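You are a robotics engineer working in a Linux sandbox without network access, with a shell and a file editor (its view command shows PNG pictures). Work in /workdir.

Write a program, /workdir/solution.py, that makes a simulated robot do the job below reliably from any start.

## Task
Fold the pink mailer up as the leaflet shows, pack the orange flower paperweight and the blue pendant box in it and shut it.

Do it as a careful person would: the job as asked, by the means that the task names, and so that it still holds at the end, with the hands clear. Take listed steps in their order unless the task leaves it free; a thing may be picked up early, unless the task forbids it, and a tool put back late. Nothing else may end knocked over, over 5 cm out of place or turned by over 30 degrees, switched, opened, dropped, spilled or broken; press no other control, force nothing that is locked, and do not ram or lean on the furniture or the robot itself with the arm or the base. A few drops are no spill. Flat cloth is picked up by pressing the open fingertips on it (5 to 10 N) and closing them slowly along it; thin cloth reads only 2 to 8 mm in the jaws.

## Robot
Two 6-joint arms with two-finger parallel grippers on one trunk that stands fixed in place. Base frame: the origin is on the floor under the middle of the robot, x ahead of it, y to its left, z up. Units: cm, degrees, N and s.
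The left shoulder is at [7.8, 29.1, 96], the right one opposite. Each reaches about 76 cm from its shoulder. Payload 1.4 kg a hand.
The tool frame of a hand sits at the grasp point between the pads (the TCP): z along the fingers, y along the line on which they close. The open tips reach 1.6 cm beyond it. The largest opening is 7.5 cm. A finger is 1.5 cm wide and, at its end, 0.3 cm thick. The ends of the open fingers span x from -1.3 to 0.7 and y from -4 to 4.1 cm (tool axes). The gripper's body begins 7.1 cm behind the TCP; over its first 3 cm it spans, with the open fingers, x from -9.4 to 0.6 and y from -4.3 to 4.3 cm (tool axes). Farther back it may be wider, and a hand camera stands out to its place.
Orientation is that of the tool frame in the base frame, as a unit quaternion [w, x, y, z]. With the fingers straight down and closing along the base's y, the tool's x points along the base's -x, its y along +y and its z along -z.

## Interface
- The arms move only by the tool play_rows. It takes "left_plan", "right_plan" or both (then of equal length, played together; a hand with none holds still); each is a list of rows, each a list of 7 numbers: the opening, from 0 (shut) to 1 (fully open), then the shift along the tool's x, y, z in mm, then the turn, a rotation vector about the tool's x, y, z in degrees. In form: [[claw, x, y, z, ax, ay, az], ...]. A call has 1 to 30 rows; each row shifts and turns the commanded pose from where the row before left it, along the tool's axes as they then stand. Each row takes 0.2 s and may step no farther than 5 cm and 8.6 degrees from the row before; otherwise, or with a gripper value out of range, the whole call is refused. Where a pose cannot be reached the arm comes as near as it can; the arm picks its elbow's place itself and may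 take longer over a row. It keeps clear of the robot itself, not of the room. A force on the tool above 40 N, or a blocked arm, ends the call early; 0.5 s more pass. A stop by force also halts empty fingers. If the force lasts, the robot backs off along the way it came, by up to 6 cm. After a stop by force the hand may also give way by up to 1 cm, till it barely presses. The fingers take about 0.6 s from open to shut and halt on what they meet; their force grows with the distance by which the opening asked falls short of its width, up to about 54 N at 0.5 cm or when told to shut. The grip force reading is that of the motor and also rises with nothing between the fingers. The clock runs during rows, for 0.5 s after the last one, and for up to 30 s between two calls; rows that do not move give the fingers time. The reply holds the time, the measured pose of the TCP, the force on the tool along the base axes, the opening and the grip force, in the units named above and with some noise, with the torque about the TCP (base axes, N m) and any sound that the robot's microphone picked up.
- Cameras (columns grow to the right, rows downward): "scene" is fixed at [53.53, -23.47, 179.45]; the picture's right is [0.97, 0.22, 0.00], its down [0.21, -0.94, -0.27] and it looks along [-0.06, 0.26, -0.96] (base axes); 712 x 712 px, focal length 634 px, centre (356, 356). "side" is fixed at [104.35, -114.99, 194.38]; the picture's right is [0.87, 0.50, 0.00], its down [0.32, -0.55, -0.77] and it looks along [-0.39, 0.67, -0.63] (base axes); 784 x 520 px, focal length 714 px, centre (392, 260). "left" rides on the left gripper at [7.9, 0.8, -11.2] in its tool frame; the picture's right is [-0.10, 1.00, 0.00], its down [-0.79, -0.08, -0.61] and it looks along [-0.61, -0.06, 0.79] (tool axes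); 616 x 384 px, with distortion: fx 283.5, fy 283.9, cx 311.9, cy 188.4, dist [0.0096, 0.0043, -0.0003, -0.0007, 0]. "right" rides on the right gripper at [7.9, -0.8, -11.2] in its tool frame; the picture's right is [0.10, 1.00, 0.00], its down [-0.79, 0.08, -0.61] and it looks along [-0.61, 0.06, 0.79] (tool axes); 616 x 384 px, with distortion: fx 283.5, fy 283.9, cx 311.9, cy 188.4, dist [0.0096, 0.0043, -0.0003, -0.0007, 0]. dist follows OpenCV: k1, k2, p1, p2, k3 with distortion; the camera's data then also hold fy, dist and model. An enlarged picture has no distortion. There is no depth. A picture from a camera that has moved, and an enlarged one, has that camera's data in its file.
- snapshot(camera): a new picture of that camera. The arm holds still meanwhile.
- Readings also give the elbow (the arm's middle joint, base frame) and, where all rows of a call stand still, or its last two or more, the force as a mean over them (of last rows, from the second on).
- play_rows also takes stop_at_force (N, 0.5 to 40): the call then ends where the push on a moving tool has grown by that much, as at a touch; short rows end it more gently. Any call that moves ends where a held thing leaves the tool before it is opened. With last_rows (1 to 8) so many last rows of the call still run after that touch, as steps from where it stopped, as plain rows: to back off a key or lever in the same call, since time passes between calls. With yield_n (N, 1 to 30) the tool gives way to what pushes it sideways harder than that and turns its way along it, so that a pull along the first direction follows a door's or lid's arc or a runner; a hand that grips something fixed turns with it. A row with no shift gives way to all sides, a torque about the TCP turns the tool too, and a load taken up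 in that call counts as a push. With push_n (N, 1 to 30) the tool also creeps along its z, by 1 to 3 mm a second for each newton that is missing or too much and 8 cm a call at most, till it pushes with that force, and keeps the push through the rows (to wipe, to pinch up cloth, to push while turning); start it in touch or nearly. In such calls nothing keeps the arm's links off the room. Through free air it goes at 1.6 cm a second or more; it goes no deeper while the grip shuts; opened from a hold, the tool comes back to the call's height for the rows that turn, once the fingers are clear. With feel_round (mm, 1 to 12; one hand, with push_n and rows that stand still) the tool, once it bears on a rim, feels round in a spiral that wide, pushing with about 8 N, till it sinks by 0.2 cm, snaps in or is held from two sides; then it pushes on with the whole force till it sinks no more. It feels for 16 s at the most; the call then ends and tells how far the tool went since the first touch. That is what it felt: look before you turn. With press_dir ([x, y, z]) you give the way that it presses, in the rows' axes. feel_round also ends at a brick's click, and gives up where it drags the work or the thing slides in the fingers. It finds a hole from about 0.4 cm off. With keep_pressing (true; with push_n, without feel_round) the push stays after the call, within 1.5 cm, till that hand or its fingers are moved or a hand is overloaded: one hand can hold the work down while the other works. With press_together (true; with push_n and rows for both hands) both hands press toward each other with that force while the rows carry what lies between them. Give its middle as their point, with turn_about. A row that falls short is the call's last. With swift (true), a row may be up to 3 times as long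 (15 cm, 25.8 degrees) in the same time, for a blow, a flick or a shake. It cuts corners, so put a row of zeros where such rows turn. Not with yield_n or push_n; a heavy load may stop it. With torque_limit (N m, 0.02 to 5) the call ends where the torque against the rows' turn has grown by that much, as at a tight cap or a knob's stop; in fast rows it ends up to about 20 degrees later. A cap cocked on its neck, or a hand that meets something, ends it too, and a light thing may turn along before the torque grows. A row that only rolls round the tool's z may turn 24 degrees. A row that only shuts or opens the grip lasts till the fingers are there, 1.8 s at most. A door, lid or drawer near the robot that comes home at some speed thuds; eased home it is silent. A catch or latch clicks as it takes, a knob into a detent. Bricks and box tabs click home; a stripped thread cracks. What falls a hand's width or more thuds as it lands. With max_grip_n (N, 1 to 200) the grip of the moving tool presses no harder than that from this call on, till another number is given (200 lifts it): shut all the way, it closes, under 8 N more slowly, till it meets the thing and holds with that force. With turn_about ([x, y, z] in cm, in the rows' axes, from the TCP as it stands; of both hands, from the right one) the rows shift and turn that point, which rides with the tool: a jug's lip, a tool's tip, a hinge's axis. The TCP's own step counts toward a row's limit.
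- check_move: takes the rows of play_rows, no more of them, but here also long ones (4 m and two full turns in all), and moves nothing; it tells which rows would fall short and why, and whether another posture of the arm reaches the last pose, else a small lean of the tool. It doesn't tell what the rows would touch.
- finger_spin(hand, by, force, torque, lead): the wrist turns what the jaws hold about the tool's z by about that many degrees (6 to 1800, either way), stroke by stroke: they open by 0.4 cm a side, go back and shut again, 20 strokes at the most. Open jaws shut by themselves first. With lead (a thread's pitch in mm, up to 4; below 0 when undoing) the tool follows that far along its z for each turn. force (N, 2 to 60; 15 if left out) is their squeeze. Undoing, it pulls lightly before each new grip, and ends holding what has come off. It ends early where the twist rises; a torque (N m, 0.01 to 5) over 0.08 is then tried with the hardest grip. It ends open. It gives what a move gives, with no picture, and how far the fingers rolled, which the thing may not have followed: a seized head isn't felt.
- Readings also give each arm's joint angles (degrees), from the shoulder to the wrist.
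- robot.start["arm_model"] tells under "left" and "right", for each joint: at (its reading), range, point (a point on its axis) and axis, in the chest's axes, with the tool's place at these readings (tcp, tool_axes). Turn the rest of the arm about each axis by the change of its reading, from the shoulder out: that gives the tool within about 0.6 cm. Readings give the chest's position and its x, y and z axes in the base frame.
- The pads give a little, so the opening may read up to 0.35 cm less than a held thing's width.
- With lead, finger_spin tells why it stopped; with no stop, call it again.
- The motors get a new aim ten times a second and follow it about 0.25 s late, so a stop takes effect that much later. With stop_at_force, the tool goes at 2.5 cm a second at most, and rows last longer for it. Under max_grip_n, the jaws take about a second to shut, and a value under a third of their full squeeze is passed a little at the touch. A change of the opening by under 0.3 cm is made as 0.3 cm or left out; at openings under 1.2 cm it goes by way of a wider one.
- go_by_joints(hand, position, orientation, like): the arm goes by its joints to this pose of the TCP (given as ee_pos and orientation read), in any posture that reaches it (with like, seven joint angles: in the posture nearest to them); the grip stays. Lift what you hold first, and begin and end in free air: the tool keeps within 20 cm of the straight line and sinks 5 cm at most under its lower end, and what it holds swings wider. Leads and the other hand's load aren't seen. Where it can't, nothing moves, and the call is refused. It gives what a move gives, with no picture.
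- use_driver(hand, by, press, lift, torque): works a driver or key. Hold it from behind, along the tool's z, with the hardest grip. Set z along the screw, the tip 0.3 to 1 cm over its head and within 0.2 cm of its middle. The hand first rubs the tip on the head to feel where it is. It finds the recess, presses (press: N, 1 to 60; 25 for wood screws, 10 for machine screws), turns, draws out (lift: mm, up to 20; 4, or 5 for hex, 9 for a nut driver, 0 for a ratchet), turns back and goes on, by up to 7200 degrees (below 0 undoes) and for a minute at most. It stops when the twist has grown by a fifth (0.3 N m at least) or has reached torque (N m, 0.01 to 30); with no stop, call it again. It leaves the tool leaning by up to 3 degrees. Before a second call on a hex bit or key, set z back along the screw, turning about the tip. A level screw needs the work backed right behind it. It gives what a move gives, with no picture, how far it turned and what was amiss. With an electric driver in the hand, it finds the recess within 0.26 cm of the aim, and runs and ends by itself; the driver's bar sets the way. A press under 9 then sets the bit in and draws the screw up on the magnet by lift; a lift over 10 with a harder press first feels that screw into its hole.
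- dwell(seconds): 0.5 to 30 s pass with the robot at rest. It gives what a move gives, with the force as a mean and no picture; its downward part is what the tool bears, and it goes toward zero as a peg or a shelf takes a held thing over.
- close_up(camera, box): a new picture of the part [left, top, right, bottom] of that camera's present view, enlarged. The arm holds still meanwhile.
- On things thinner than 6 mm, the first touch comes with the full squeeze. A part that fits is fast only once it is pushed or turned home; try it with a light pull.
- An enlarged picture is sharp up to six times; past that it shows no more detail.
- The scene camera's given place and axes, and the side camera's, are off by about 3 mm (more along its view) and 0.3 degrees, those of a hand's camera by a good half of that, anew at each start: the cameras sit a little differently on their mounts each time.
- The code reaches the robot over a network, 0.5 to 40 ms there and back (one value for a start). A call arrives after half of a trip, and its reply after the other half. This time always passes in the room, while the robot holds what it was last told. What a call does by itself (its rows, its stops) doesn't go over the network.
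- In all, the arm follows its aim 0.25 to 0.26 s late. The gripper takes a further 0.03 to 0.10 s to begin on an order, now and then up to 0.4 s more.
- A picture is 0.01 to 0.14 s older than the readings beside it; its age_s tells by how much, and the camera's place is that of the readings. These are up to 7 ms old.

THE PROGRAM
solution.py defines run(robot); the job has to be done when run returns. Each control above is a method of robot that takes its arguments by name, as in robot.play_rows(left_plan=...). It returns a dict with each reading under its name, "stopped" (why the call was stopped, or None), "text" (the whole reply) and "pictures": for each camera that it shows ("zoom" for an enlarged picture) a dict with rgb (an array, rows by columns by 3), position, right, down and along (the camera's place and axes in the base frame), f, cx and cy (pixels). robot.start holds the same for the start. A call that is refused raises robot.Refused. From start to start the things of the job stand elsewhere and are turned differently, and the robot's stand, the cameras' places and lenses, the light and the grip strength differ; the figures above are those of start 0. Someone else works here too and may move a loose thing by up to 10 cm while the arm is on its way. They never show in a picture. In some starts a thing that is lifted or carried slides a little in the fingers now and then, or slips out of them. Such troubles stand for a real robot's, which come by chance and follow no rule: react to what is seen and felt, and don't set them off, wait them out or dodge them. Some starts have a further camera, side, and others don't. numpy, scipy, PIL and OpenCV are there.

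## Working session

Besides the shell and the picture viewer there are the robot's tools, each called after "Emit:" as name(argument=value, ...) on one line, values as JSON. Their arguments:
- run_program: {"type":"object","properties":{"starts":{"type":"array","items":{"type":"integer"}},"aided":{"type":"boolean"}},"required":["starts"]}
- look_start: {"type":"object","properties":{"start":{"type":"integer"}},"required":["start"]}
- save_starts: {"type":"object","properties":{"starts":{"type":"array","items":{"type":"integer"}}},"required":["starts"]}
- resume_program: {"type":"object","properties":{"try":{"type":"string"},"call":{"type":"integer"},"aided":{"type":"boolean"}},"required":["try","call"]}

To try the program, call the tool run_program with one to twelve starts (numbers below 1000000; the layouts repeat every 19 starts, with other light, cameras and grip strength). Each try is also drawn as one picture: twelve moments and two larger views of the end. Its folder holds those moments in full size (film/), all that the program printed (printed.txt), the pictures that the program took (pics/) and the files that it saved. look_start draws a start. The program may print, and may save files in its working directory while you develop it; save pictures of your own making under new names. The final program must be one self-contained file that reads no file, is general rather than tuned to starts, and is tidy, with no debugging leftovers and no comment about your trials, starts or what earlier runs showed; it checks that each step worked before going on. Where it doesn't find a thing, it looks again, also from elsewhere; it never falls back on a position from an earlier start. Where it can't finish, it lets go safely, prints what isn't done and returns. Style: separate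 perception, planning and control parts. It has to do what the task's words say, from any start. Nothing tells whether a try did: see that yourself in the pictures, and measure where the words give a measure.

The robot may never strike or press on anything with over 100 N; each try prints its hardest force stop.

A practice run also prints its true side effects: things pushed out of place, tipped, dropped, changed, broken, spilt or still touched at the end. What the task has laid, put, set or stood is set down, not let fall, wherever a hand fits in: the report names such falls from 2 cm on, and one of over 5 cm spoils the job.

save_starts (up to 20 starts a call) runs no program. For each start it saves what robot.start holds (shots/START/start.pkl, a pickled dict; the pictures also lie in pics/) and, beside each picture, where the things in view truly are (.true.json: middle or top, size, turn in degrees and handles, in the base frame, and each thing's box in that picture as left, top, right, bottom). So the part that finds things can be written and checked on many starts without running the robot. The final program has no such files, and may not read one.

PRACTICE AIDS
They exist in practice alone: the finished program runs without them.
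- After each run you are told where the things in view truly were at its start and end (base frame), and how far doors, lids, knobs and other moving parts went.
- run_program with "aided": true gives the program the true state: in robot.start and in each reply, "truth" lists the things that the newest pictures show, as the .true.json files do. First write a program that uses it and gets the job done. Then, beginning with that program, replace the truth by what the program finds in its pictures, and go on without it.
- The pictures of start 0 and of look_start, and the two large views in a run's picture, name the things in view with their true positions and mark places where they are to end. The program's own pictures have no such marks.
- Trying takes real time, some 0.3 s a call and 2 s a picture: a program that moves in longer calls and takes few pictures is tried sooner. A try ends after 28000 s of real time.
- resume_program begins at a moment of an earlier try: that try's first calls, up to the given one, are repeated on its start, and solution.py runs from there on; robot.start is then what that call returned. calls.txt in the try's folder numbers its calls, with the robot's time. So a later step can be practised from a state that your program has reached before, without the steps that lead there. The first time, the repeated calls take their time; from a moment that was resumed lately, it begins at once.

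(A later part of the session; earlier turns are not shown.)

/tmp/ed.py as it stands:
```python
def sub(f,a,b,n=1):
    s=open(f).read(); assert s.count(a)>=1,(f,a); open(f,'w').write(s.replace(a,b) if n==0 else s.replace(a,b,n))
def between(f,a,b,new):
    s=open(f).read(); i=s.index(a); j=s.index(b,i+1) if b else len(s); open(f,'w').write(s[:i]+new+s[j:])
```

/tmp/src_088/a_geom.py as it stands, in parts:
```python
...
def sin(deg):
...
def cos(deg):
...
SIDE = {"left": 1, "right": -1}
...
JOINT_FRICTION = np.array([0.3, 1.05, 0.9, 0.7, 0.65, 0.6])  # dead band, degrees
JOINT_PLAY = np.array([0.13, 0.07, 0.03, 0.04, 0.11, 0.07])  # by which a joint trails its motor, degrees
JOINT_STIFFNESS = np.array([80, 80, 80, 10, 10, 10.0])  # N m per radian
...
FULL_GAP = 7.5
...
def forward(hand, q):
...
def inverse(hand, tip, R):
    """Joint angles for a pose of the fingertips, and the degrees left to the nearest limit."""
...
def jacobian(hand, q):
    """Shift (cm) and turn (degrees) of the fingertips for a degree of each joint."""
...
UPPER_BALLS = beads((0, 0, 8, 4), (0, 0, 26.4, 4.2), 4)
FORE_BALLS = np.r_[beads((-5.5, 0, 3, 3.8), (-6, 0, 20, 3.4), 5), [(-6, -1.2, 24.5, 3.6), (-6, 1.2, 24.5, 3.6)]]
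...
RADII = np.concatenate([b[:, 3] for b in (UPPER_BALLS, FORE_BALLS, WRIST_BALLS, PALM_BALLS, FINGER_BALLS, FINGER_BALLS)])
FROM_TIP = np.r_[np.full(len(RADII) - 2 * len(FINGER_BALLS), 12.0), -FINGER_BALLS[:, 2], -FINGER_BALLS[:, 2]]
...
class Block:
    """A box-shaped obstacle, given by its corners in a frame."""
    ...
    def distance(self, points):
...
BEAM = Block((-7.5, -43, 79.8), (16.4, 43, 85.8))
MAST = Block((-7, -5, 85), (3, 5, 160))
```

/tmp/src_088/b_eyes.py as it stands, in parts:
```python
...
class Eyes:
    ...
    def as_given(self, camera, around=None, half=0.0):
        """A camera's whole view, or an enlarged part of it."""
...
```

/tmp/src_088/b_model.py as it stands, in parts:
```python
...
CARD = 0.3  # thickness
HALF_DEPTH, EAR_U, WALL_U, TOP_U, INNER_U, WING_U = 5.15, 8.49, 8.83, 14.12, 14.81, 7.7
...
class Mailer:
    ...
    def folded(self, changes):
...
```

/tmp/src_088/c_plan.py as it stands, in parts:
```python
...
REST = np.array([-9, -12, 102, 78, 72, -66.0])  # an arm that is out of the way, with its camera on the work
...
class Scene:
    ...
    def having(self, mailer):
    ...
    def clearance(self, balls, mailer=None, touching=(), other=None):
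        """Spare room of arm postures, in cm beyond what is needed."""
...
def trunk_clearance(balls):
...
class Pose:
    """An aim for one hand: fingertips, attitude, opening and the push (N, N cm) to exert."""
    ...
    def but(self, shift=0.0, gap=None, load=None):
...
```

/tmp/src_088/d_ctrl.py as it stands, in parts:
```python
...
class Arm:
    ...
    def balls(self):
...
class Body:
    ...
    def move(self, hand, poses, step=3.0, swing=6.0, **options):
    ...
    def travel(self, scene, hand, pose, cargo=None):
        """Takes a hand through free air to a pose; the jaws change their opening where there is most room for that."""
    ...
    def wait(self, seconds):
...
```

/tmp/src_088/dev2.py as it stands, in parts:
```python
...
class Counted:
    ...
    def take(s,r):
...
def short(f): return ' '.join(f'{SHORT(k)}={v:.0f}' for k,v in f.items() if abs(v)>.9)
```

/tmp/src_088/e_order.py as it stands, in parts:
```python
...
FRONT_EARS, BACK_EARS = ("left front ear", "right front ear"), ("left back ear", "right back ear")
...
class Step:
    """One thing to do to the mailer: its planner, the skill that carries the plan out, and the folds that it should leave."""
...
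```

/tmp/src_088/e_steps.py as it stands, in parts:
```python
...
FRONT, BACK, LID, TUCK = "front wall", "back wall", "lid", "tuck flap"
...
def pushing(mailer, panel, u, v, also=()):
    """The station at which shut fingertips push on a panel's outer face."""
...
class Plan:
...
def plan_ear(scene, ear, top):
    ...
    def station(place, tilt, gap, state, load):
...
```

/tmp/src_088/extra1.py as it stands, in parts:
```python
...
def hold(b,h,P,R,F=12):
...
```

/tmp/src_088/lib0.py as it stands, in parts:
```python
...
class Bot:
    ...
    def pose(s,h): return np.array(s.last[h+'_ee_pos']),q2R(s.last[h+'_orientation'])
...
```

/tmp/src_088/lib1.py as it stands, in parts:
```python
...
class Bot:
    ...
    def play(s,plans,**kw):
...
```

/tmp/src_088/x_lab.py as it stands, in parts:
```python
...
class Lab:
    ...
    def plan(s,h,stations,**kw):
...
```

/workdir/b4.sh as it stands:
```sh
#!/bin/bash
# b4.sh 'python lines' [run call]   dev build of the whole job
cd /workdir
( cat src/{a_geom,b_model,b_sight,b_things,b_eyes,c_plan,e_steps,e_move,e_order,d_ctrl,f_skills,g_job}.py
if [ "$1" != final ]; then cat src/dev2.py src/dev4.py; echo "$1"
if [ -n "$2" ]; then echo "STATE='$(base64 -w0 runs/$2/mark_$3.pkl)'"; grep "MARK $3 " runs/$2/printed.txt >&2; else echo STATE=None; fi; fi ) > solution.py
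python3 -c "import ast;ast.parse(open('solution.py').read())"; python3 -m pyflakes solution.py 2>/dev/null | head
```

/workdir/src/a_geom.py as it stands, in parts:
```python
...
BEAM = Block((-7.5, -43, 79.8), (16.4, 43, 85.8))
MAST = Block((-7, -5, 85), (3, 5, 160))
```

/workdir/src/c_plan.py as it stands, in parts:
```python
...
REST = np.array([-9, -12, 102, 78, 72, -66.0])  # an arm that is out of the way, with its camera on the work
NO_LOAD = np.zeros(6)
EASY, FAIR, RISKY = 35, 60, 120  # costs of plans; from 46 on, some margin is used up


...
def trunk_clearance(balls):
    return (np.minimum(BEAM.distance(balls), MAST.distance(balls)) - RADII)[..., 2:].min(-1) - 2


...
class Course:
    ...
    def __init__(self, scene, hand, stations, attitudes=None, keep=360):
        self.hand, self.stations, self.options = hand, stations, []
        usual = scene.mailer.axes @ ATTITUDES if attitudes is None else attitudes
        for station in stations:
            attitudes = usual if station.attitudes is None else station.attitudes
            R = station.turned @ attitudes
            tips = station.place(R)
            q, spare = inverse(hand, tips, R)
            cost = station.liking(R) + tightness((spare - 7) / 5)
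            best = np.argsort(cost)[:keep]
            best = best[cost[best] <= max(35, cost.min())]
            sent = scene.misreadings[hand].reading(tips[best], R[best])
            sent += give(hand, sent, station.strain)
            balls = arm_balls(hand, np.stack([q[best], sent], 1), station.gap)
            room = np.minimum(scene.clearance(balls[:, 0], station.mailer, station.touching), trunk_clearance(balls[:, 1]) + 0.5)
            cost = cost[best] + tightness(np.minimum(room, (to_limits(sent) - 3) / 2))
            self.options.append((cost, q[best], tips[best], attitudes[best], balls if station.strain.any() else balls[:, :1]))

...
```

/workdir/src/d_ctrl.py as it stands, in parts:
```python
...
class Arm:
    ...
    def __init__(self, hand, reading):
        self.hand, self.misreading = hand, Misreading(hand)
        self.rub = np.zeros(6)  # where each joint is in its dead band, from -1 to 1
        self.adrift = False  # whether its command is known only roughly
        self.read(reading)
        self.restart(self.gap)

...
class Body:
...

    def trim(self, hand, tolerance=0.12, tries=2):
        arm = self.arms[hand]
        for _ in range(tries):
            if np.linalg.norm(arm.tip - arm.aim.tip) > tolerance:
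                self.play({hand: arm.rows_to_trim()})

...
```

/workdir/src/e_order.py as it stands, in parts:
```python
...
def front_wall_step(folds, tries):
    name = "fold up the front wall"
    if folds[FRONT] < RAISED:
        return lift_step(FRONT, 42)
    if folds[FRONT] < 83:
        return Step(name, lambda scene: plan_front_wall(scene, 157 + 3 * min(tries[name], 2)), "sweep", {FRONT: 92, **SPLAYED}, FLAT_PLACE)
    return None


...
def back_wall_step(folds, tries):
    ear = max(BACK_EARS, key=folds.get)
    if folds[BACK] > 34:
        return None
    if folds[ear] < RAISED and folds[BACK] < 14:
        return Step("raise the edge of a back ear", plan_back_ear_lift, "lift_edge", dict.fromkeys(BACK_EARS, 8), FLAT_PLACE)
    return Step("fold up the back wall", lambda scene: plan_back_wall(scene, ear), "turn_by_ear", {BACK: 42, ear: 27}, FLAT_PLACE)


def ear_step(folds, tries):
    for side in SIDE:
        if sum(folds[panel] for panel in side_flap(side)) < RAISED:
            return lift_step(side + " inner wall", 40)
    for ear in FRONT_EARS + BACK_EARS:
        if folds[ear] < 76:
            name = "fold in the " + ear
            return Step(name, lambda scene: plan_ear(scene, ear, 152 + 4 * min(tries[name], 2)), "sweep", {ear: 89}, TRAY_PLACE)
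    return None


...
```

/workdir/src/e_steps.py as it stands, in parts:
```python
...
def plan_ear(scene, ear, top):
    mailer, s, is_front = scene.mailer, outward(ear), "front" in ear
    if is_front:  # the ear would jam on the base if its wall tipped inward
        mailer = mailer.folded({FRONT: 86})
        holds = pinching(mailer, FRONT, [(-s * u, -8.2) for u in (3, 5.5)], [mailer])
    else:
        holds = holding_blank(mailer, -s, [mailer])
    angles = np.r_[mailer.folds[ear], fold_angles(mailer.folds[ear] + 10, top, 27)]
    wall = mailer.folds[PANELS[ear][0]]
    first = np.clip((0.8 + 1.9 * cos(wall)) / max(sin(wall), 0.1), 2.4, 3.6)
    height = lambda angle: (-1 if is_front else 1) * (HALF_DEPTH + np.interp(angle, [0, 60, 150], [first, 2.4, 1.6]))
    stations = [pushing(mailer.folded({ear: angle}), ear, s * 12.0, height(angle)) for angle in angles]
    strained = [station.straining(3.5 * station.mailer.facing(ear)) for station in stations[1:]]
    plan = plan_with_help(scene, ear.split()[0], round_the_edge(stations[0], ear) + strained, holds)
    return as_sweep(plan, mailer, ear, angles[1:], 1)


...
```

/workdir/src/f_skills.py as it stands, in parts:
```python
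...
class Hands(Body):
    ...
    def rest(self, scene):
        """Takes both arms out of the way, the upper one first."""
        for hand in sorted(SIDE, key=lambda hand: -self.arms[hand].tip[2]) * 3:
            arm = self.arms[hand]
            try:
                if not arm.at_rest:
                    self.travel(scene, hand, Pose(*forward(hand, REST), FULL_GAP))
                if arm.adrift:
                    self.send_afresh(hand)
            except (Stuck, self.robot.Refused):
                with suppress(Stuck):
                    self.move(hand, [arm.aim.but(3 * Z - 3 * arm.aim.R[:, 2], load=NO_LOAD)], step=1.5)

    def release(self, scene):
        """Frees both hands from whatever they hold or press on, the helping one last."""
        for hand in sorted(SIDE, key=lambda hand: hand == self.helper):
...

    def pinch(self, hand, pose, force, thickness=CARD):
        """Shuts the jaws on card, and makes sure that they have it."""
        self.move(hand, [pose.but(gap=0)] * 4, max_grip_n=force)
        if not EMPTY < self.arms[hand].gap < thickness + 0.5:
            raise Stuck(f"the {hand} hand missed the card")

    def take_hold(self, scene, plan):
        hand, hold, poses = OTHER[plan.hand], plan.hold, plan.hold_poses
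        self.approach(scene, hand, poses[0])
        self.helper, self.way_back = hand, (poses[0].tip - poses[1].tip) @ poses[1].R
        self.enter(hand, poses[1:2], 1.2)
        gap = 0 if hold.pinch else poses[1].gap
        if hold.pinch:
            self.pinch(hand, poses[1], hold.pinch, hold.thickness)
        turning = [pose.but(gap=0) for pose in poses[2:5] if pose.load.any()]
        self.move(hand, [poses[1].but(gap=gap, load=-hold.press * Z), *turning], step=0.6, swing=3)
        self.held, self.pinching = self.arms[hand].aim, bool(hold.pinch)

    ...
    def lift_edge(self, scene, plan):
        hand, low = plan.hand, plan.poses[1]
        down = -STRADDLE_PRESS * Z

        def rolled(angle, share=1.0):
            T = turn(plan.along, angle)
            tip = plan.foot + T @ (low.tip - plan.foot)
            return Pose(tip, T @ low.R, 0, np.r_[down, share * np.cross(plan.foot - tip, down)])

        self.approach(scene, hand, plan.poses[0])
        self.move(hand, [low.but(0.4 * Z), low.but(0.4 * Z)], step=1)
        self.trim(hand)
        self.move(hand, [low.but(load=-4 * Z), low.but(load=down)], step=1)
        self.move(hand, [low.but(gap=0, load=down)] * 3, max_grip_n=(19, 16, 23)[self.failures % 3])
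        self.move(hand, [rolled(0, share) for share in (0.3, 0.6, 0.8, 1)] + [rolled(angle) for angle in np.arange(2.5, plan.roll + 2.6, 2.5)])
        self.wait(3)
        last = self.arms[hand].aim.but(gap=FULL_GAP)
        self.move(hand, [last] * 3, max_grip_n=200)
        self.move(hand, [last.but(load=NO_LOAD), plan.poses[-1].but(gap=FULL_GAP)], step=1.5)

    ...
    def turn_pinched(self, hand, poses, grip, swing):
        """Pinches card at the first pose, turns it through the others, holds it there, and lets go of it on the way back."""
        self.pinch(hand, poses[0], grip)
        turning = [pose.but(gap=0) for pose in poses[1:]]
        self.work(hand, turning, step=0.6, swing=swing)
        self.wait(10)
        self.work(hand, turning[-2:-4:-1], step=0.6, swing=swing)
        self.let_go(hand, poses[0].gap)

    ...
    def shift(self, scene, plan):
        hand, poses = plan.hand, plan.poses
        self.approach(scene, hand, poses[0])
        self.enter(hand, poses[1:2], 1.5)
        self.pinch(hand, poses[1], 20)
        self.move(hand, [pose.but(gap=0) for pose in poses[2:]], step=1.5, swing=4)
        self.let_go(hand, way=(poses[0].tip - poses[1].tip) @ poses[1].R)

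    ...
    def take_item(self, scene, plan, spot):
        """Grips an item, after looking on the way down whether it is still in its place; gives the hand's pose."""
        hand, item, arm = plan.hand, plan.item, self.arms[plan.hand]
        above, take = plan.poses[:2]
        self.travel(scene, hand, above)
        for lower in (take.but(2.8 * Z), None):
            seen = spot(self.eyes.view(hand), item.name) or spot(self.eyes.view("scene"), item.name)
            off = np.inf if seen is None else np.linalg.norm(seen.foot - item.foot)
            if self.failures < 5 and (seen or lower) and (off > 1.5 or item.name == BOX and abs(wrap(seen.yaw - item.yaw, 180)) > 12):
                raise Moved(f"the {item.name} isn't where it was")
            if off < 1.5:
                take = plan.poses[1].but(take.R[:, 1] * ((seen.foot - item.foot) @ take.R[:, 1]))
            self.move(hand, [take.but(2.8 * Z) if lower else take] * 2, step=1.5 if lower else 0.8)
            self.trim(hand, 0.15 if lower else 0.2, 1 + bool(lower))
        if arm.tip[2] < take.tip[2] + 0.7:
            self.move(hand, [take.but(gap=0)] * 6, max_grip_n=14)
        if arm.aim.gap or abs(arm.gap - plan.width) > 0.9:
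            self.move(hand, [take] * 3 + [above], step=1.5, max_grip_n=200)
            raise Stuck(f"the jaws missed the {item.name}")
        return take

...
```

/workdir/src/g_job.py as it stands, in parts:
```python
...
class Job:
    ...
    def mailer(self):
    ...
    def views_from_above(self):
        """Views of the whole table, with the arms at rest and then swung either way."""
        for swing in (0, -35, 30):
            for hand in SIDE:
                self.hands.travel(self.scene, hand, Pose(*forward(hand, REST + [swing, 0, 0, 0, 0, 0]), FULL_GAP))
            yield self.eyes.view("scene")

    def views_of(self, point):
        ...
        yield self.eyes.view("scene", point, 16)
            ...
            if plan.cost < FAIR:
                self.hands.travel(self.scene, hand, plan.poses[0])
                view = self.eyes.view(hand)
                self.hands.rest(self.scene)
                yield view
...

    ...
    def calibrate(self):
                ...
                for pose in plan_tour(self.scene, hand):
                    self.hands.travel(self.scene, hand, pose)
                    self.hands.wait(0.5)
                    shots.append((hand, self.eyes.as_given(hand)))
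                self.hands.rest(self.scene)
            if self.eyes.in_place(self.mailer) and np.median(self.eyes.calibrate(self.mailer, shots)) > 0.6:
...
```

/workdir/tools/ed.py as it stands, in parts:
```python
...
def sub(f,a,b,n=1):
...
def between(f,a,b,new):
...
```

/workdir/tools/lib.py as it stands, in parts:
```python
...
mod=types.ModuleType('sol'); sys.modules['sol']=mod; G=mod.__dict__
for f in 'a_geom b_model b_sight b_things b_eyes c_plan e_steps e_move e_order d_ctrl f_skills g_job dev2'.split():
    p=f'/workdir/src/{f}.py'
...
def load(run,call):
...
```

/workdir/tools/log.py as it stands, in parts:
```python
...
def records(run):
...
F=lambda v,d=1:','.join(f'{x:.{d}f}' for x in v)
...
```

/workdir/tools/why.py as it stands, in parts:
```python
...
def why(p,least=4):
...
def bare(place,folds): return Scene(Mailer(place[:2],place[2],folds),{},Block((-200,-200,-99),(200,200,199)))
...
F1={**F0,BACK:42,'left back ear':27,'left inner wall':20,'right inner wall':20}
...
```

```bash
cd /workdir; grep -n "TEXT" runs/088_start33/printed.txt | cut -c1-600; ls runs/088_start33 runs/088_start33/film; sed -n 140,144p runs/088_start33/calls.txt; grep -l "passed its limit" runs/08*/printed.txt
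```

```text
48:TEXT 142 ['stopped in row 2 (left hand): the force on the tool passed its limit at 40 N (the readings are from after the stop); the commanded pose is now the measured one']
runs/088_start33:
calls.txt
film
film.png
log.pkl
mark_102.pkl
mark_118.pkl
mark_128.pkl
mark_152.pkl
mark_185.pkl
mark_198.pkl
mark_211.pkl
mark_224.pkl
mark_236.pkl
mark_248.pkl
mark_260.pkl
mark_56.pkl
mark_66.pkl
mark_76.pkl
mark_86.pkl
pics
printed.txt
solution.py

runs/088_start33/film:
00_0s.png
01_31s.png
02_58s.png
03_96s.png
04_140s.png
05_196s.png
06_240s.png
07_328s.png
08_465s.png
09_568s.png
10_613s.png
11_658s.png
140 311.5 s play_rows
141 312.5 s play_rows
142 313.4 s play_rows
143 314.8 s play_rows
144 315.9 s play_rows
runs/083_start0/printed.txt
runs/083_start14/printed.txt
runs/083_start15/printed.txt
runs/086_start7/printed.txt
runs/088_start33/printed.txt
```

```bash
cd /workdir; ./py <<'EOF'
from log import *
from lib import *
S=np.array(list(product((1,-1),repeat=6)))
def fr(h,q):
    J=jacobian(h,q)*np.repeat([np.degrees(1)/100,1],3)[:,None]   # m per rad
    tau=S*np.radians(JOINT_FRICTION+JOINT_PLAY)*JOINT_STIFFNESS
    return np.linalg.solve(J.T,tau.T).T[:,:3]
for run in ('088_start33','088_start34','088_start22','088_start19','086_start9','086_start7'):
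    out=[]
    for r in records(run):
        for h,x in r['arms'].items():
            if np.linalg.norm(x['load'][:3])>17 and h+'_plan' in r['kw']:
                f=fr(h,x['q']); w=np.linalg.norm(f+x['load'][:3],axis=1).max()
                out.append((r['n'],r['chain'][0][:5],h[0],round(x['q'][2]),round(np.linalg.norm(x['load'][:3])),round(np.linalg.norm(f,axis=1).max()),round(w),round(np.linalg.norm(x['force']))))
    last=None; o=[]
    for t in out:
        if last and t[1:3]==last[1:3] and t[0]-last[0]<4: o[-1]=max(o[-1],t,key=lambda t:t[-1])
        else: o.append(t)
        last=t
    print(run,*['%d %s %s q%d ld%d fr%d worst%d seen%d |'%t for t in o])
EOF
```

```text
088_start33 96 lift_ l q75 ld25 fr17 worst34 seen31 | 109 lift_ l q87 ld25 fr14 worst32 seen29 | 134 sweep l q152 ld19 fr13 worst29 seen22 | 139 sweep l q152 ld19 fr13 worst30 seen22 | 158 sweep l q145 ld19 fr13 worst28 seen22 | 170 sweep l q145 ld19 fr13 worst29 seen22 |
088_start34 62 lift_ l q93 ld25 fr14 worst31 seen27 | 78 sweep l q155 ld19 fr13 worst30 seen19 | 83 sweep l q155 ld19 fr13 worst30 seen19 | 107 sweep l q139 ld19 fr12 worst28 seen20 | 112 sweep l q139 ld19 fr12 worst28 seen20 | 171 lift_ l q86 ld25 fr14 worst31 seen27 | 316 lift_ l q127 ld25 fr11 worst32 seen29 | 332 lift_ l q90 ld25 fr14 worst31 seen29 |
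088_start22 62 lift_ l q132 ld25 fr11 worst32 seen27 | 76 sweep l q108 ld19 fr13 worst26 seen22 | 95 sweep l q109 ld22 fr13 worst28 seen23 | 108 sweep l q72 ld19 fr17 worst27 seen23 | 112 sweep l q72 ld19 fr17 worst27 seen23 | 136 lift_ l q113 ld25 fr12 worst31 seen27 | 151 turn_ r q52 ld19 fr26 worst33 seen21 | 159 turn_ r q52 ld19 fr26 worst33 seen22 | 165 turn_ r q52 ld19 fr26 worst33 seen22 | 183 lift_ l q131 ld25 fr11 worst32 seen29 | 198 lift_ l q53 ld25 fr25 worst36 seen27 | 330 sweep l q106 ld19 fr13 worst26 seen22 | 336 sweep l q106 ld19 fr13 worst26 seen22 | 391 fold_ r q95 ld26 fr13 worst35 seen23 |
088_start19 63 lift_ l q122 ld25 fr11 worst31 seen29 | 78 lift_ l q122 ld25 fr11 worst31 seen30 | 94 sweep l q110 ld19 fr13 worst26 seen22 | 102 sweep l q110 ld20 fr13 worst26 seen24 | 138 lift_ l q101 ld25 fr13 worst31 seen28 | 184 lift_ l q117 ld25 fr12 worst31 seen29 | 201 lift_ r q104 ld25 fr12 worst31 seen26 |
086_start9 86 lift_ l q140 ld26 fr12 worst34 seen28 | 99 sweep l q73 ld19 fr17 worst28 seen21 | 119 sweep l q73 ld21 fr17 worst30 seen24 | 134 lift_ l q86 ld26 fr14 worst32 seen28 | 160 turn_ r q64 ld19 fr20 worst29 seen21 | 164 turn_ r q64 ld19 fr20 worst29 seen21 | 172 turn_ r q64 ld19 fr20 worst29 seen22 | 189 lift_ l q138 ld26 fr11 worst34 seen28 | 217 lift_ l q62 ld26 fr21 worst34 seen27 | 305 sweep r q73 ld19 fr17 worst27 seen21 | 312 sweep r q72 ld19 fr17 worst27 seen22 | 343 sweep l q109 ld19 fr12 worst25 seen21 | 360 sweep l q109 ld19 fr12 worst25 seen24 | 403 fold_ r q90 ld26 fr14 worst36 seen21 | 466 fold_ l q140 ld26 fr13 worst37 seen24 | 791 shut_ l q88 ld18 fr14 worst23 seen20 |
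086_start7 123 lift_ l q145 ld26 fr12 worst35 seen26 | 138 lift_ l q140 ld26 fr12 worst34 seen32 | 151 sweep l q57 ld19 fr23 worst32 seen24 | 156 sweep l q57 ld19 fr23 worst31 seen25 | 186 lift_ l q83 ld26 fr15 worst32 seen31 | 212 turn_ r q68 ld19 fr19 worst28 seen20 | 218 turn_ r q67 ld19 fr19 worst28 seen23 | 224 turn_ r q67 ld19 fr19 worst28 seen22 | 241 lift_ l q127 ld26 fr11 worst32 seen34 | 257 lift_ r q68 ld26 fr18 worst34 seen27 | 332 sweep r q67 ld19 fr19 worst28 seen20 | 336 sweep r q67 ld19 fr19 worst28 seen22 | 370 sweep l q115 ld19 fr12 worst25 seen30 | 374 sweep l q115 ld19 fr12 worst26 seen29 | 429 fold_ r q85 ld26 fr15 worst36 seen22 | 502 fold_ l q134 ld26 fr12 worst37 seen26 |
```

```bash
cd /workdir; ./py <<'EOF'
from log import *
from lib import *
for run in ('088_start33','088_start34','088_start22','088_start19','088_start24','086_start9','086_start7','086_start3'):
    R=records(run)
    for h in SIDE:
        E=[];D=[];Q=[]
        for a,r,nx in zip(R,R[1:],R[2:]):
            if r['chain'][-1:]==['travel'] and h+'_plan' in r['kw'] and not r['text'] and r['n']>58:
                x=r['arms'][h]; qa=inverse(h,x['aim'],x['aimR'])[0]; e=qa-inverse(h,x['tip'],x['R'])[0]
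                if np.abs(e).max()<4: E.append(e); D.append(np.sign(x['q']-a['arms'][h]['q'])); Q.append(qa)
        E,D,Q=map(np.array,(E,D,Q))
        if len(E)<8: continue
        w=np.abs(Q-REST).max(1)>5
        print(run,h[0],len(E),'work mean',F(E[w].mean(0),2),'sd',F(E[w].std(0),2),'| along dir',F((E*D)[w].mean(0),2),'| rest',F(E[~w].mean(0),2),'dir',F((E*D)[~w].mean(0),2))
EOF
```

```text
088_start33 l 26 work mean -0.22,-0.24,-0.48,0.11,0.02,0.05 sd 0.27,0.28,0.21,0.27,0.22,0.25 | along dir -0.22,-0.24,-0.35,-0.11,0.13,-0.06 | rest -0.06,0.71,-0.08,0.04,-0.20,-0.03 dir 0.06,-0.71,-0.01,0.04,0.12,-0.11
088_start33 r 11 work mean -0.28,-0.16,-0.23,-0.03,-0.32,0.09 sd 0.13,0.15,0.21,0.13,0.05,0.13 | along dir -0.28,-0.16,-0.19,0.03,-0.08,0.11 | rest 0.35,0.73,-0.28,-0.31,0.03,0.19 dir -0.35,-0.73,-0.14,-0.31,0.28,-0.30
088_start34 l 58 work mean 0.14,-1.04,0.22,0.03,-0.15,0.39 sd 0.38,0.48,0.47,0.49,0.13,0.40 | along dir 0.18,-1.04,0.06,-0.03,-0.04,0.13 | rest -0.31,0.03,0.35,0.13,-0.21,-0.14 dir 0.22,-0.03,-0.26,0.13,-0.02,0.12
088_start34 r 27 work mean -0.31,0.08,-0.30,-0.04,-0.11,0.12 sd 0.22,0.51,0.61,0.51,0.35,0.33 | along dir -0.30,0.08,0.07,0.11,0.30,0.15 | rest -0.05,0.26,-0.05,0.14,-0.00,0.10 dir 0.05,-0.26,-0.06,0.14,0.08,-0.10
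088_start22 l 34 work mean -0.09,-0.09,-0.31,0.13,-0.03,-0.12 sd 0.19,0.28,0.36,0.46,0.27,0.18 | along dir -0.15,-0.09,-0.10,-0.17,0.20,-0.10 | rest -0.04,0.88,-0.21,0.00,-0.19,-0.24 dir 0.05,-0.88,0.04,0.00,0.17,0.11
088_start22 r 28 work mean -0.18,-0.03,-0.32,-0.06,0.12,0.17 sd 0.15,0.20,0.44,0.36,0.28,0.21 | along dir -0.18,-0.01,-0.05,0.08,0.23,0.18 | rest 0.18,0.46,-0.19,0.07,0.08,-0.03 dir -0.18,-0.46,-0.11,0.07,-0.09,-0.03
088_start19 l 33 work mean -0.16,-0.31,-0.26,0.11,-0.01,0.02 sd 0.17,0.21,0.25,0.28,0.12,0.16 | along dir -0.15,-0.31,-0.23,-0.06,0.05,-0.06 | rest -0.02,0.60,-0.06,-0.10,0.02,-0.08 dir 0.02,-0.60,-0.01,-0.10,-0.05,-0.06
088_start19 r 16 work mean -0.08,0.19,-0.29,-0.35,0.18,-0.07 sd 0.12,0.19,0.30,0.24,0.43,0.17 | along dir -0.08,0.19,-0.14,0.35,0.03,-0.07 | rest 0.08,0.45,0.24,-0.36,-0.06,0.13 dir -0.08,-0.45,0.05,-0.36,-0.14,-0.13
088_start24 l 17 work mean -0.14,-0.02,-0.58,0.01,0.07,-0.23 sd 0.14,0.17,0.14,0.09,0.25,0.14 | along dir -0.11,-0.02,-0.58,-0.01,0.18,0.16 | rest -0.13,0.94,-0.43,0.24,-0.29,-0.32 dir 0.09,-0.94,0.33,-0.05,0.29,-0.01
086_start9 l 63 work mean -0.10,-0.15,-0.20,-0.98,0.12,0.66 sd 0.27,0.44,0.71,1.48,0.87,1.15 | along dir -0.02,-0.01,0.10,1.25,0.71,1.13 | rest -0.27,0.52,-0.00,0.08,-0.19,-0.54 dir 0.23,-0.52,-0.02,0.08,0.10,0.54
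086_start9 r 43 work mean -0.13,0.23,-0.95,-0.76,0.18,1.07 sd 0.24,0.49,0.90,1.07,1.11,1.12 | along dir -0.13,0.24,0.90,0.82,0.96,1.23 | rest 0.19,0.60,-0.39,0.25,0.01,-0.15 dir -0.19,-0.60,-0.04,0.25,0.15,0.23
086_start7 l 55 work mean 0.02,-1.25,-0.66,-0.72,-0.38,0.46 sd 0.17,0.64,0.51,1.14,1.14,1.03 | along dir -0.08,-1.08,0.22,0.87,0.73,0.76 | rest -1.18,-0.46,-0.17,0.22,-1.32,-1.63 dir 0.95,0.46,0.07,0.25,0.34,1.60
086_start7 r 44 work mean -0.18,0.40,-0.75,-0.90,0.49,0.67 sd 0.14,0.33,0.55,1.04,0.94,1.14 | along dir -0.18,0.36,0.57,0.92,0.71,0.74 | rest 0.19,0.45,-0.11,0.03,0.06,0.03 dir -0.19,-0.45,-0.16,0.03,0.10,0.08
086_start3 l 55 work mean -0.07,-0.10,-0.28,-1.00,0.12,0.80 sd 0.24,0.35,0.40,0.99,0.93,1.02 | along dir -0.04,-0.15,-0.14,1.04,0.74,0.94 | rest -0.15,0.79,-0.10,0.02,-0.33,-0.50 dir 0.13,-0.74,-0.02,0.02,0.45,0.61
086_start3 r 32 work mean -0.11,-0.16,-0.07,-1.15,0.52,0.85 sd 0.28,0.43,0.84,0.96,0.99,1.30 | along dir -0.08,-0.12,0.27,1.15,0.77,1.04 | rest -0.39,0.37,-0.13,0.11,-0.22,-0.27 dir 0.39,-0.37,-0.11,0.12,0.13,0.42
```

```bash
cd /workdir; cat tools/why.py; cat tools/ed.py; ./py <<'EOF'
from ed import *
sub('d_ctrl',"self.adrift = False  # whether its command is known only roughly","self.adrift = True  # whether its command is known only roughly")
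sub('d_ctrl','''    def trim(self, hand, tolerance=0.12, tries=2):''','''    def set_jaws(self, hand, gap, force=200):
        """Opens or shuts the jaws with the arm still, and waits till they are there or hold something."""
        arm = self.arms[hand]
        arm.aim = arm.aim.but(gap=gap)
        for _ in range(3):
            self.play({hand: [[gap / FULL_GAP, 0, 0, 0, 0, 0, 0]] * 3}, max_grip_n=force)
            if abs(arm.gap - gap) < 0.2 or arm.grip > min(force / 2, 20):
                return

    def trim(self, hand, tolerance=0.12, tries=2):''')
sub('f_skills','''    def pinch(self, hand, pose, force, thickness=CARD):
        """Shuts the jaws on card, and makes sure that they have it."""
        self.move(hand, [pose.but(gap=0)] * 4, max_grip_n=force)
''','''    def pinch(self, hand, force, thickness=CARD):
        """Shuts the jaws on card, and makes sure that they have it."""
        self.set_jaws(hand, 0, force)
''')
sub('f_skills','self.pinch(hand, poses[1], hold.pinch, hold.thickness)','self.pinch(hand, hold.pinch, hold.thickness)')
sub('f_skills','self.pinch(hand, poses[0], grip)','self.pinch(hand, grip)')
sub('f_skills','self.pinch(hand, poses[1], 20)','self.pinch(hand, 20)')
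sub('f_skills','self.move(hand, [take.but(gap=0)] * 6, max_grip_n=14)','self.set_jaws(hand, 0, 14)')
sub('f_skills','self.move(hand, [low.but(gap=0, load=down)] * 3, max_grip_n=(19, 16, 23)[self.failures % 3])','self.set_jaws(hand, 0, (16, 19, 14)[self.failures % 3])')
sub('a_geom','''MAST = Block((-7, -5, 85), (3, 5, 160))''','''MAST = Block((-7, -5, 85), (3, 5, 160))
LEFT_SHOULDER = Block((1, 25.5, 85), (11.5, 34.5, 101))''')
sub('c_plan','''    return (np.minimum(BEAM.distance(balls), MAST.distance(balls)) - RADII)[..., 2:].min(-1) - 2
''','''    shoulders = np.where(np.arange(len(RADII)) < len(UPPER_BALLS) + len(FORE_BALLS), np.inf, LEFT_SHOULDER.distance(np.abs(balls)))
    return (np.min([BEAM.distance(balls), MAST.distance(balls), shoulders], 0) - RADII)[..., 2:].min(-1) - 2
''')
sub('c_plan','''            room = np.minimum(scene.clearance(balls[:, 0], station.mailer, station.touching), trunk_clearance(balls[:, 1]) + 0.5)
''','''            flexed = balls[:, 0] + FLEX * min(station.strain[2], 0) * (FROM_TIP > 8)[:, None] * Z
            room = np.minimum(scene.clearance(flexed, station.mailer, station.touching), trunk_clearance(balls[:, 1]) + 0.5)
''')
sub('c_plan','''NO_LOAD = np.zeros(6)
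''','''NO_LOAD = np.zeros(6)
FLEX = 0.06  # cm by which a hand sinks, unread, for each newton with which its fingertips press down
''')
sub('g_job','''            for hand in SIDE:
                self.hands.travel(self.scene, hand, Pose(*forward(hand, REST + [swing, 0, 0, 0, 0, 0]), FULL_GAP))
''','''            for hand in SIDE:
                with suppress(Stuck):
                    self.hands.travel(self.scene, hand, Pose(*forward(hand, REST + [swing, 0, 0, 0, 0, 0]), FULL_GAP))
''')
sub('g_job','''                self.hands.travel(self.scene, hand, plan.poses[0])
                view = self.eyes.view(hand)
''','''                with suppress(Stuck):
                    self.hands.travel(self.scene, hand, plan.poses[0])
                view = self.eyes.view(hand)
''')
sub('g_job','''                    self.hands.travel(self.scene, hand, pose)
                    self.hands.wait(0.5)
                    shots.append((hand, self.eyes.as_given(hand)))
''','''                    with suppress(Stuck):
                        self.hands.travel(self.scene, hand, pose)
                        self.hands.wait(0.5)
                        shots.append((hand, self.eyes.as_given(hand)))
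''')
EOF
./py 200 <<'EOF'
from why import *
job=load('088_start22',311)
print(job.mailer.place,short(job.mailer.folds))
p=plan_ear(job.scene,'right back ear',152); print(p.cost); why(p)
EOF
```

```text
"""explains plan costs: from why import *"""
from dry import *
NAMES=['upper']*4+['fore']*7+['wrist']*4+['palm']*11+['stalk']*3+['cam']+['fing%d'%i for i in range(15)]*2
_best=Course.best; LAST={}
def best(self,other=None,start=None):
    r=_best(self,other,start); LAST[id(r[1][0])]=(self,other,r); return r
Course.best=best
_init=Course.__init__
def init(self,scene,*a,**k): _init(self,scene,*a,**k); self.scene=scene
Course.__init__=init
def explain(course,other,r,least=4):
    sc,hand=course.scene,course.hand
    for k,(s,p,b) in enumerate(zip(course.stations,r[1],r[2])):
        q,spare=inverse(hand,p.tip,p.R); sent=sc.misreadings[hand].reading(p.tip,p.R); sent=sent+give(hand,sent,s.strain); near=np.minimum(.12*FROM_TIP,1)
        R={'reach/j%d'%(1+np.minimum(q-JOINT_RANGE[:,0],JOINT_RANGE[:,1]-q).argmin()):(spare-7)/5,'sentj%d'%(1+np.minimum(sent-JOINT_RANGE[:,0],JOINT_RANGE[:,1]-sent).argmin()):(to_limits(sent)-3)/2,'trunk':trunk_clearance(b[0]),'senttrunk':trunk_clearance(b[1])+.5}
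        for n,blk in sc.things.items():
            g=blk.distance(b[0])-RADII-near; g=np.where(FROM_TIP<8,9,g) if n in s.touching else g; R[n+':'+NAMES[g.argmin()]]=g.min()
        for n,d in {'table':b[0][:,2]-TABLE,**(s.mailer or sc.mailer).distances(b[0])}.items():
            d=np.where(FROM_TIP<7,9,d) if n in s.touching else d; g=np.where(FROM_TIP<(2 if s.touching else 0),9,(d-RADII)/np.maximum(near,.3)-.6); R[n+':'+NAMES[g.argmin()]]=g.min()
        if other is not None: R['arms']=arm_clearance(b,other).min()
        like=float(s.liking(p.R[None])[0]); worst=sorted(R.items(),key=lambda x:x[1])[:2]
        if like+sum(tightness(v) for _,v in worst)>least: print(f'    {hand[0]}{k} like {like:.0f}',*[f'{n}={v:.1f}' for n,v in worst if v<1.5])
def why(p,least=4):
    print('  cost',round(p.cost),p.hand)
    for poses in (p.poses,p.hold_poses):
        if poses: c=LAST[id(poses[0])]; print('   ',c[0].hand,round(c[2][0])); explain(*c,least)
def bare(place,folds): return Scene(Mailer(place[:2],place[2],folds),{},Block((-200,-200,-99),(200,200,199)))
F0={FRONT:90,'left front ear':-30,'right front ear':-30,'left back ear':15}
F1={**F0,BACK:42,'left back ear':27,'left inner wall':20,'right inner wall':20}
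EARS={f'{s} {e} ear':90 for s in SIDE for e in('front','back')}
F2={**F1,**EARS}
F3={**F2,BACK:90,**dict(zip(side_flap('right'),ROLLED))}
F4={**F3,**dict(zip(side_flap('left'),ROLLED))}
def _p(f): return f if '/' in f or '.' in f else f'/workdir/src/{f}.py'
def sub(f,a,b,n=1):
    f=_p(f); s=open(f).read(); assert s.count(a)>=1,(f,a); open(f,'w').write(s.replace(a,b) if n==0 else s.replace(a,b,n))
def between(f,a,b,new):
    f=_p(f); s=open(f).read(); i=s.index(a); j=s.index(b,i+1) if b else len(s); open(f,'w').write(s[:i]+new+s[j:])
[ 42.71  14.01 -81.61] FW=84 BW=40 L=-3 TF=1 RFE=97 RBE=-2 RWT=3 RIW=18 LFE=94 LBE=86 LIW=20
82.27562269204448
  cost 82 right
    right 80
    r0 like 7 blue pendant box:cam=1.1 reach/j4=1.3
    r1 like 7 blue pendant box:cam=-0.2 table:fing0=-0.2
    r2 like 7 reach/j2=0.7 board:cam=0.8
    r3 like 5 reach/j2=1.3
    left 1
```

```bash
cd /workdir; cat src/b_model.py
```

```text
# ============================================================================ the mailer

TABLE = 74.0
CARD = 0.3  # thickness
HALF_DEPTH, EAR_U, WALL_U, TOP_U, INNER_U, WING_U = 5.15, 8.49, 8.83, 14.12, 14.81, 7.7
LID_V, TUCK_V = 10.46, 20.42


def blank_panels():
    """name: (parent, point on the crease, way out from it, outline); u to the right, v to the lid."""

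    def both(half):
        return half + [(-u, v) for u, v in half[::-1]]

    ear = [(8.5, 5.5), (12.83, 5.5), (13.22, 5.92), (13.22, 8.67), (10.8, 10.07), (8.5, 10.25)]
    front = both([(0.3, -9.35), (0.78, -9.64), (1.07, -10.37), (8.5, -10.37), (8.5, -5.15)])
    tuck = both([(7.24, 20.42), (7.24, 22.86), (7.07, 23.7), (6.6, 24.42), (5.88, 24.89), (5.04, 25.06)])
    panels = {
        "base": (None, (0, 0), (0, 0), both([(8.83, -5.15), (8.83, 5.15)])),
        "front wall": ("base", (0, -HALF_DEPTH), (0, -1), front),
        "back wall": ("base", (0, HALF_DEPTH), (0, 1), both([(8.5, 5.15), (8.5, 10.46)])),
        "lid": ("back wall", (0, LID_V), (0, 1), both([(7.74, 10.46), (7.74, 20.42)])),
        "tuck flap": ("lid", (0, TUCK_V), (0, 1), tuck),
    }
    for side, s in (("right", 1), ("left", -1)):
        for name, parent, crease, outline in (
            ("front ear", "front wall", EAR_U, [(u, -v) for u, v in ear[::-1]]),
            ("back ear", "back wall", EAR_U, ear),
            ("outer wall", "base", WALL_U, [(8.83, -5.15), (9.4, -5.28), (14.12, -5.28), (14.12, 5.28), (9.4, 5.28), (8.83, 5.15)]),
            ("wall top", side + " outer wall", TOP_U, [(14.12, -4.9), (14.81, -4.87), (14.81, 4.87), (14.12, 4.9)]),
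            ("inner wall", side + " wall top", INNER_U, [(14.81, -4.87), (19.88, -4.56), (19.88, 4.56), (14.81, 4.87)]),
            ("lid wing", "lid", WING_U, [(7.74, 10.7), (8.5, 10.85), (9.15, 11.2), (9.85, 11.8), (10.6, 12.6), (12.08, 14.96), (12.08, 18.2), (7.74, 19.75)]),
        ):
            panels[f"{side} {name}"] = (parent, (s * crease, 0), (s, 0), [(s * u, v) for u, v in outline[::s]])
    flat = lambda points: np.pad(np.array(points, float), [(0, 0)] * (np.ndim(points) - 1) + [(0, 1)])
    return {name: (parent, flat(at), flat(way), flat(outline)) for name, (parent, at, way, outline) in panels.items()}


PANELS = blank_panels()
PANEL_SIDES = {name: ConvexHull(panel[3][:, :2]).equations for name, panel in PANELS.items()}


class Mailer:
    """Where the mailer lies and how far each crease is folded."""

    def __init__(self, xy, yaw, folds=()):
        self.origin, self.yaw = np.array([xy[0], xy[1], TABLE]), yaw
        self.axes = turn(Z, yaw)
        self.folds = {name: 0.0 for name in PANELS}
        self.folds.update(folds)

    def folded(self, changes):
        return Mailer(self.origin, self.yaw, {**self.folds, **changes})

    @property
    def place(self):
        return np.r_[self.origin[:2], self.yaw]

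    def put(self, place):
        return Mailer(place[:2], place[2], self.folds)

    def at(self, u, v, height=0.0):
        return self.origin + self.axes @ [u, v, height]

    def way(self, u, v, up=0.0):
        return self.axes @ [u, v, up]

    def frames(self):
        """For each panel the (origin, axes) that take a point of the flat blank to its place."""
        frames = {"base": (self.origin + CARD / 2 * Z, self.axes)}
        for name, (parent, crease, way, _) in PANELS.items():
            if parent:
                origin, axes = frames[parent]
                fold = turn(np.cross(way, Z), self.folds[name])
                frames[name] = (origin + axes @ (crease - fold @ crease), axes @ fold)
        return frames

    def on(self, panel, u, v, inward=0.0):
        """The place of a panel's point, which is given as on the flat blank."""
        origin, axes = self.frames()[panel]
        return origin + axes @ [u, v, inward]

    def facing(self, panel):
        """The way that a panel's inner face looks."""
        return self.frames()[panel][1][:, 2]

    def distances(self, points):
        """For each panel, how far points are from it."""
        distances = {}
        for name, (origin, axes) in self.frames().items():
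            local = (points - origin) @ axes
            beside = (local[..., :2] @ PANEL_SIDES[name][:, :2].T + PANEL_SIDES[name][:, 2]).max(-1)
            distances[name] = np.hypot(np.maximum(beside, 0), local[..., 2]) - CARD / 2
        return distances
```

```bash
cd /workdir; ./py <<'EOF'
from ed import *
between('e_steps','    first = np.clip((0.8 + 1.9','    strained = ','''    first = np.clip((1.1 + 1.9 * cos(wall)) / max(sin(wall), 0.1), 2.4, 4)  # keeps the fingertips off the table
    heights = np.interp(angles, [0, 60, 150], [first, 2.4, 1.6])
    stations = [pushing(mailer.folded({ear: angle}), ear, s * min(13 - 0.4 * height, 12), (-1 if is_front else 1) * (HALF_DEPTH + height))
                for angle, height in zip(angles, heights)]
''')
sub('e_order','''    if folds[BACK] > 34:
        return None''','''    if folds[BACK] > (37 if tries[name] < 2 else 30):
        return None''')
sub('e_order','''    ear = max(BACK_EARS, key=folds.get)
''','''    name, ear = "fold up the back wall", max(BACK_EARS, key=folds.get)
''')
sub('e_order','Step("fold up the back wall", lambda','Step(name, lambda')
EOF
./py 200 <<'EOF'
from why import *
job=load('088_start22',311)
for K in (40,34):
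    p=plan_ear(job.scene.having(job.mailer.folded({BACK:K})),'right back ear',152); why(p)
for K in (44,38,33,30):
  for ear in BACK_EARS:
    p=plan_ear(bare((43,14,-82),{**F1,BACK:K,'left front ear':92,'right front ear':92}),ear,152); print(K,ear,round(p.cost))
EOF
./b4.sh ''; python3 tools/off2.py 9 | tail -n 3
```

```text
  cost 23 right
    right 21
    r0 like 8
    r1 like 8 table:fing0=0.2
    r2 like 8
    r3 like 6
    left 1
  cost 110 right
    right 109
    r0 like 7 reach/j5=0.9
    r1 like 7 table:fing0=-1.1 board:cam=0.3
    r2 like 7 reach/j2=0.2 board:cam=1.2
    r3 like 5 reach/j5=1.0
    left 1
44 left back ear 6
44 right back ear 17
38 left back ear 6
38 right back ear 18
33 left back ear 7
33 right back ear 94
30 left back ear 7
30 right back ear 431


cpu 107.9
```

```bash
cd /workdir; ./py <<'EOF'
from ed import *
sub('e_order','for ear in FRONT_EARS + BACK_EARS:','for ear in FRONT_EARS + BACK_EARS[::-1]:')
sub('e_order','(37 if tries','(38 if tries')
EOF
./b4.sh ''; python3 tools/off2.py 9 | tail -n 2; rm -rf /tmp/src_089; cp -r src /tmp/src_089
```

```text
cpu 114.2
```

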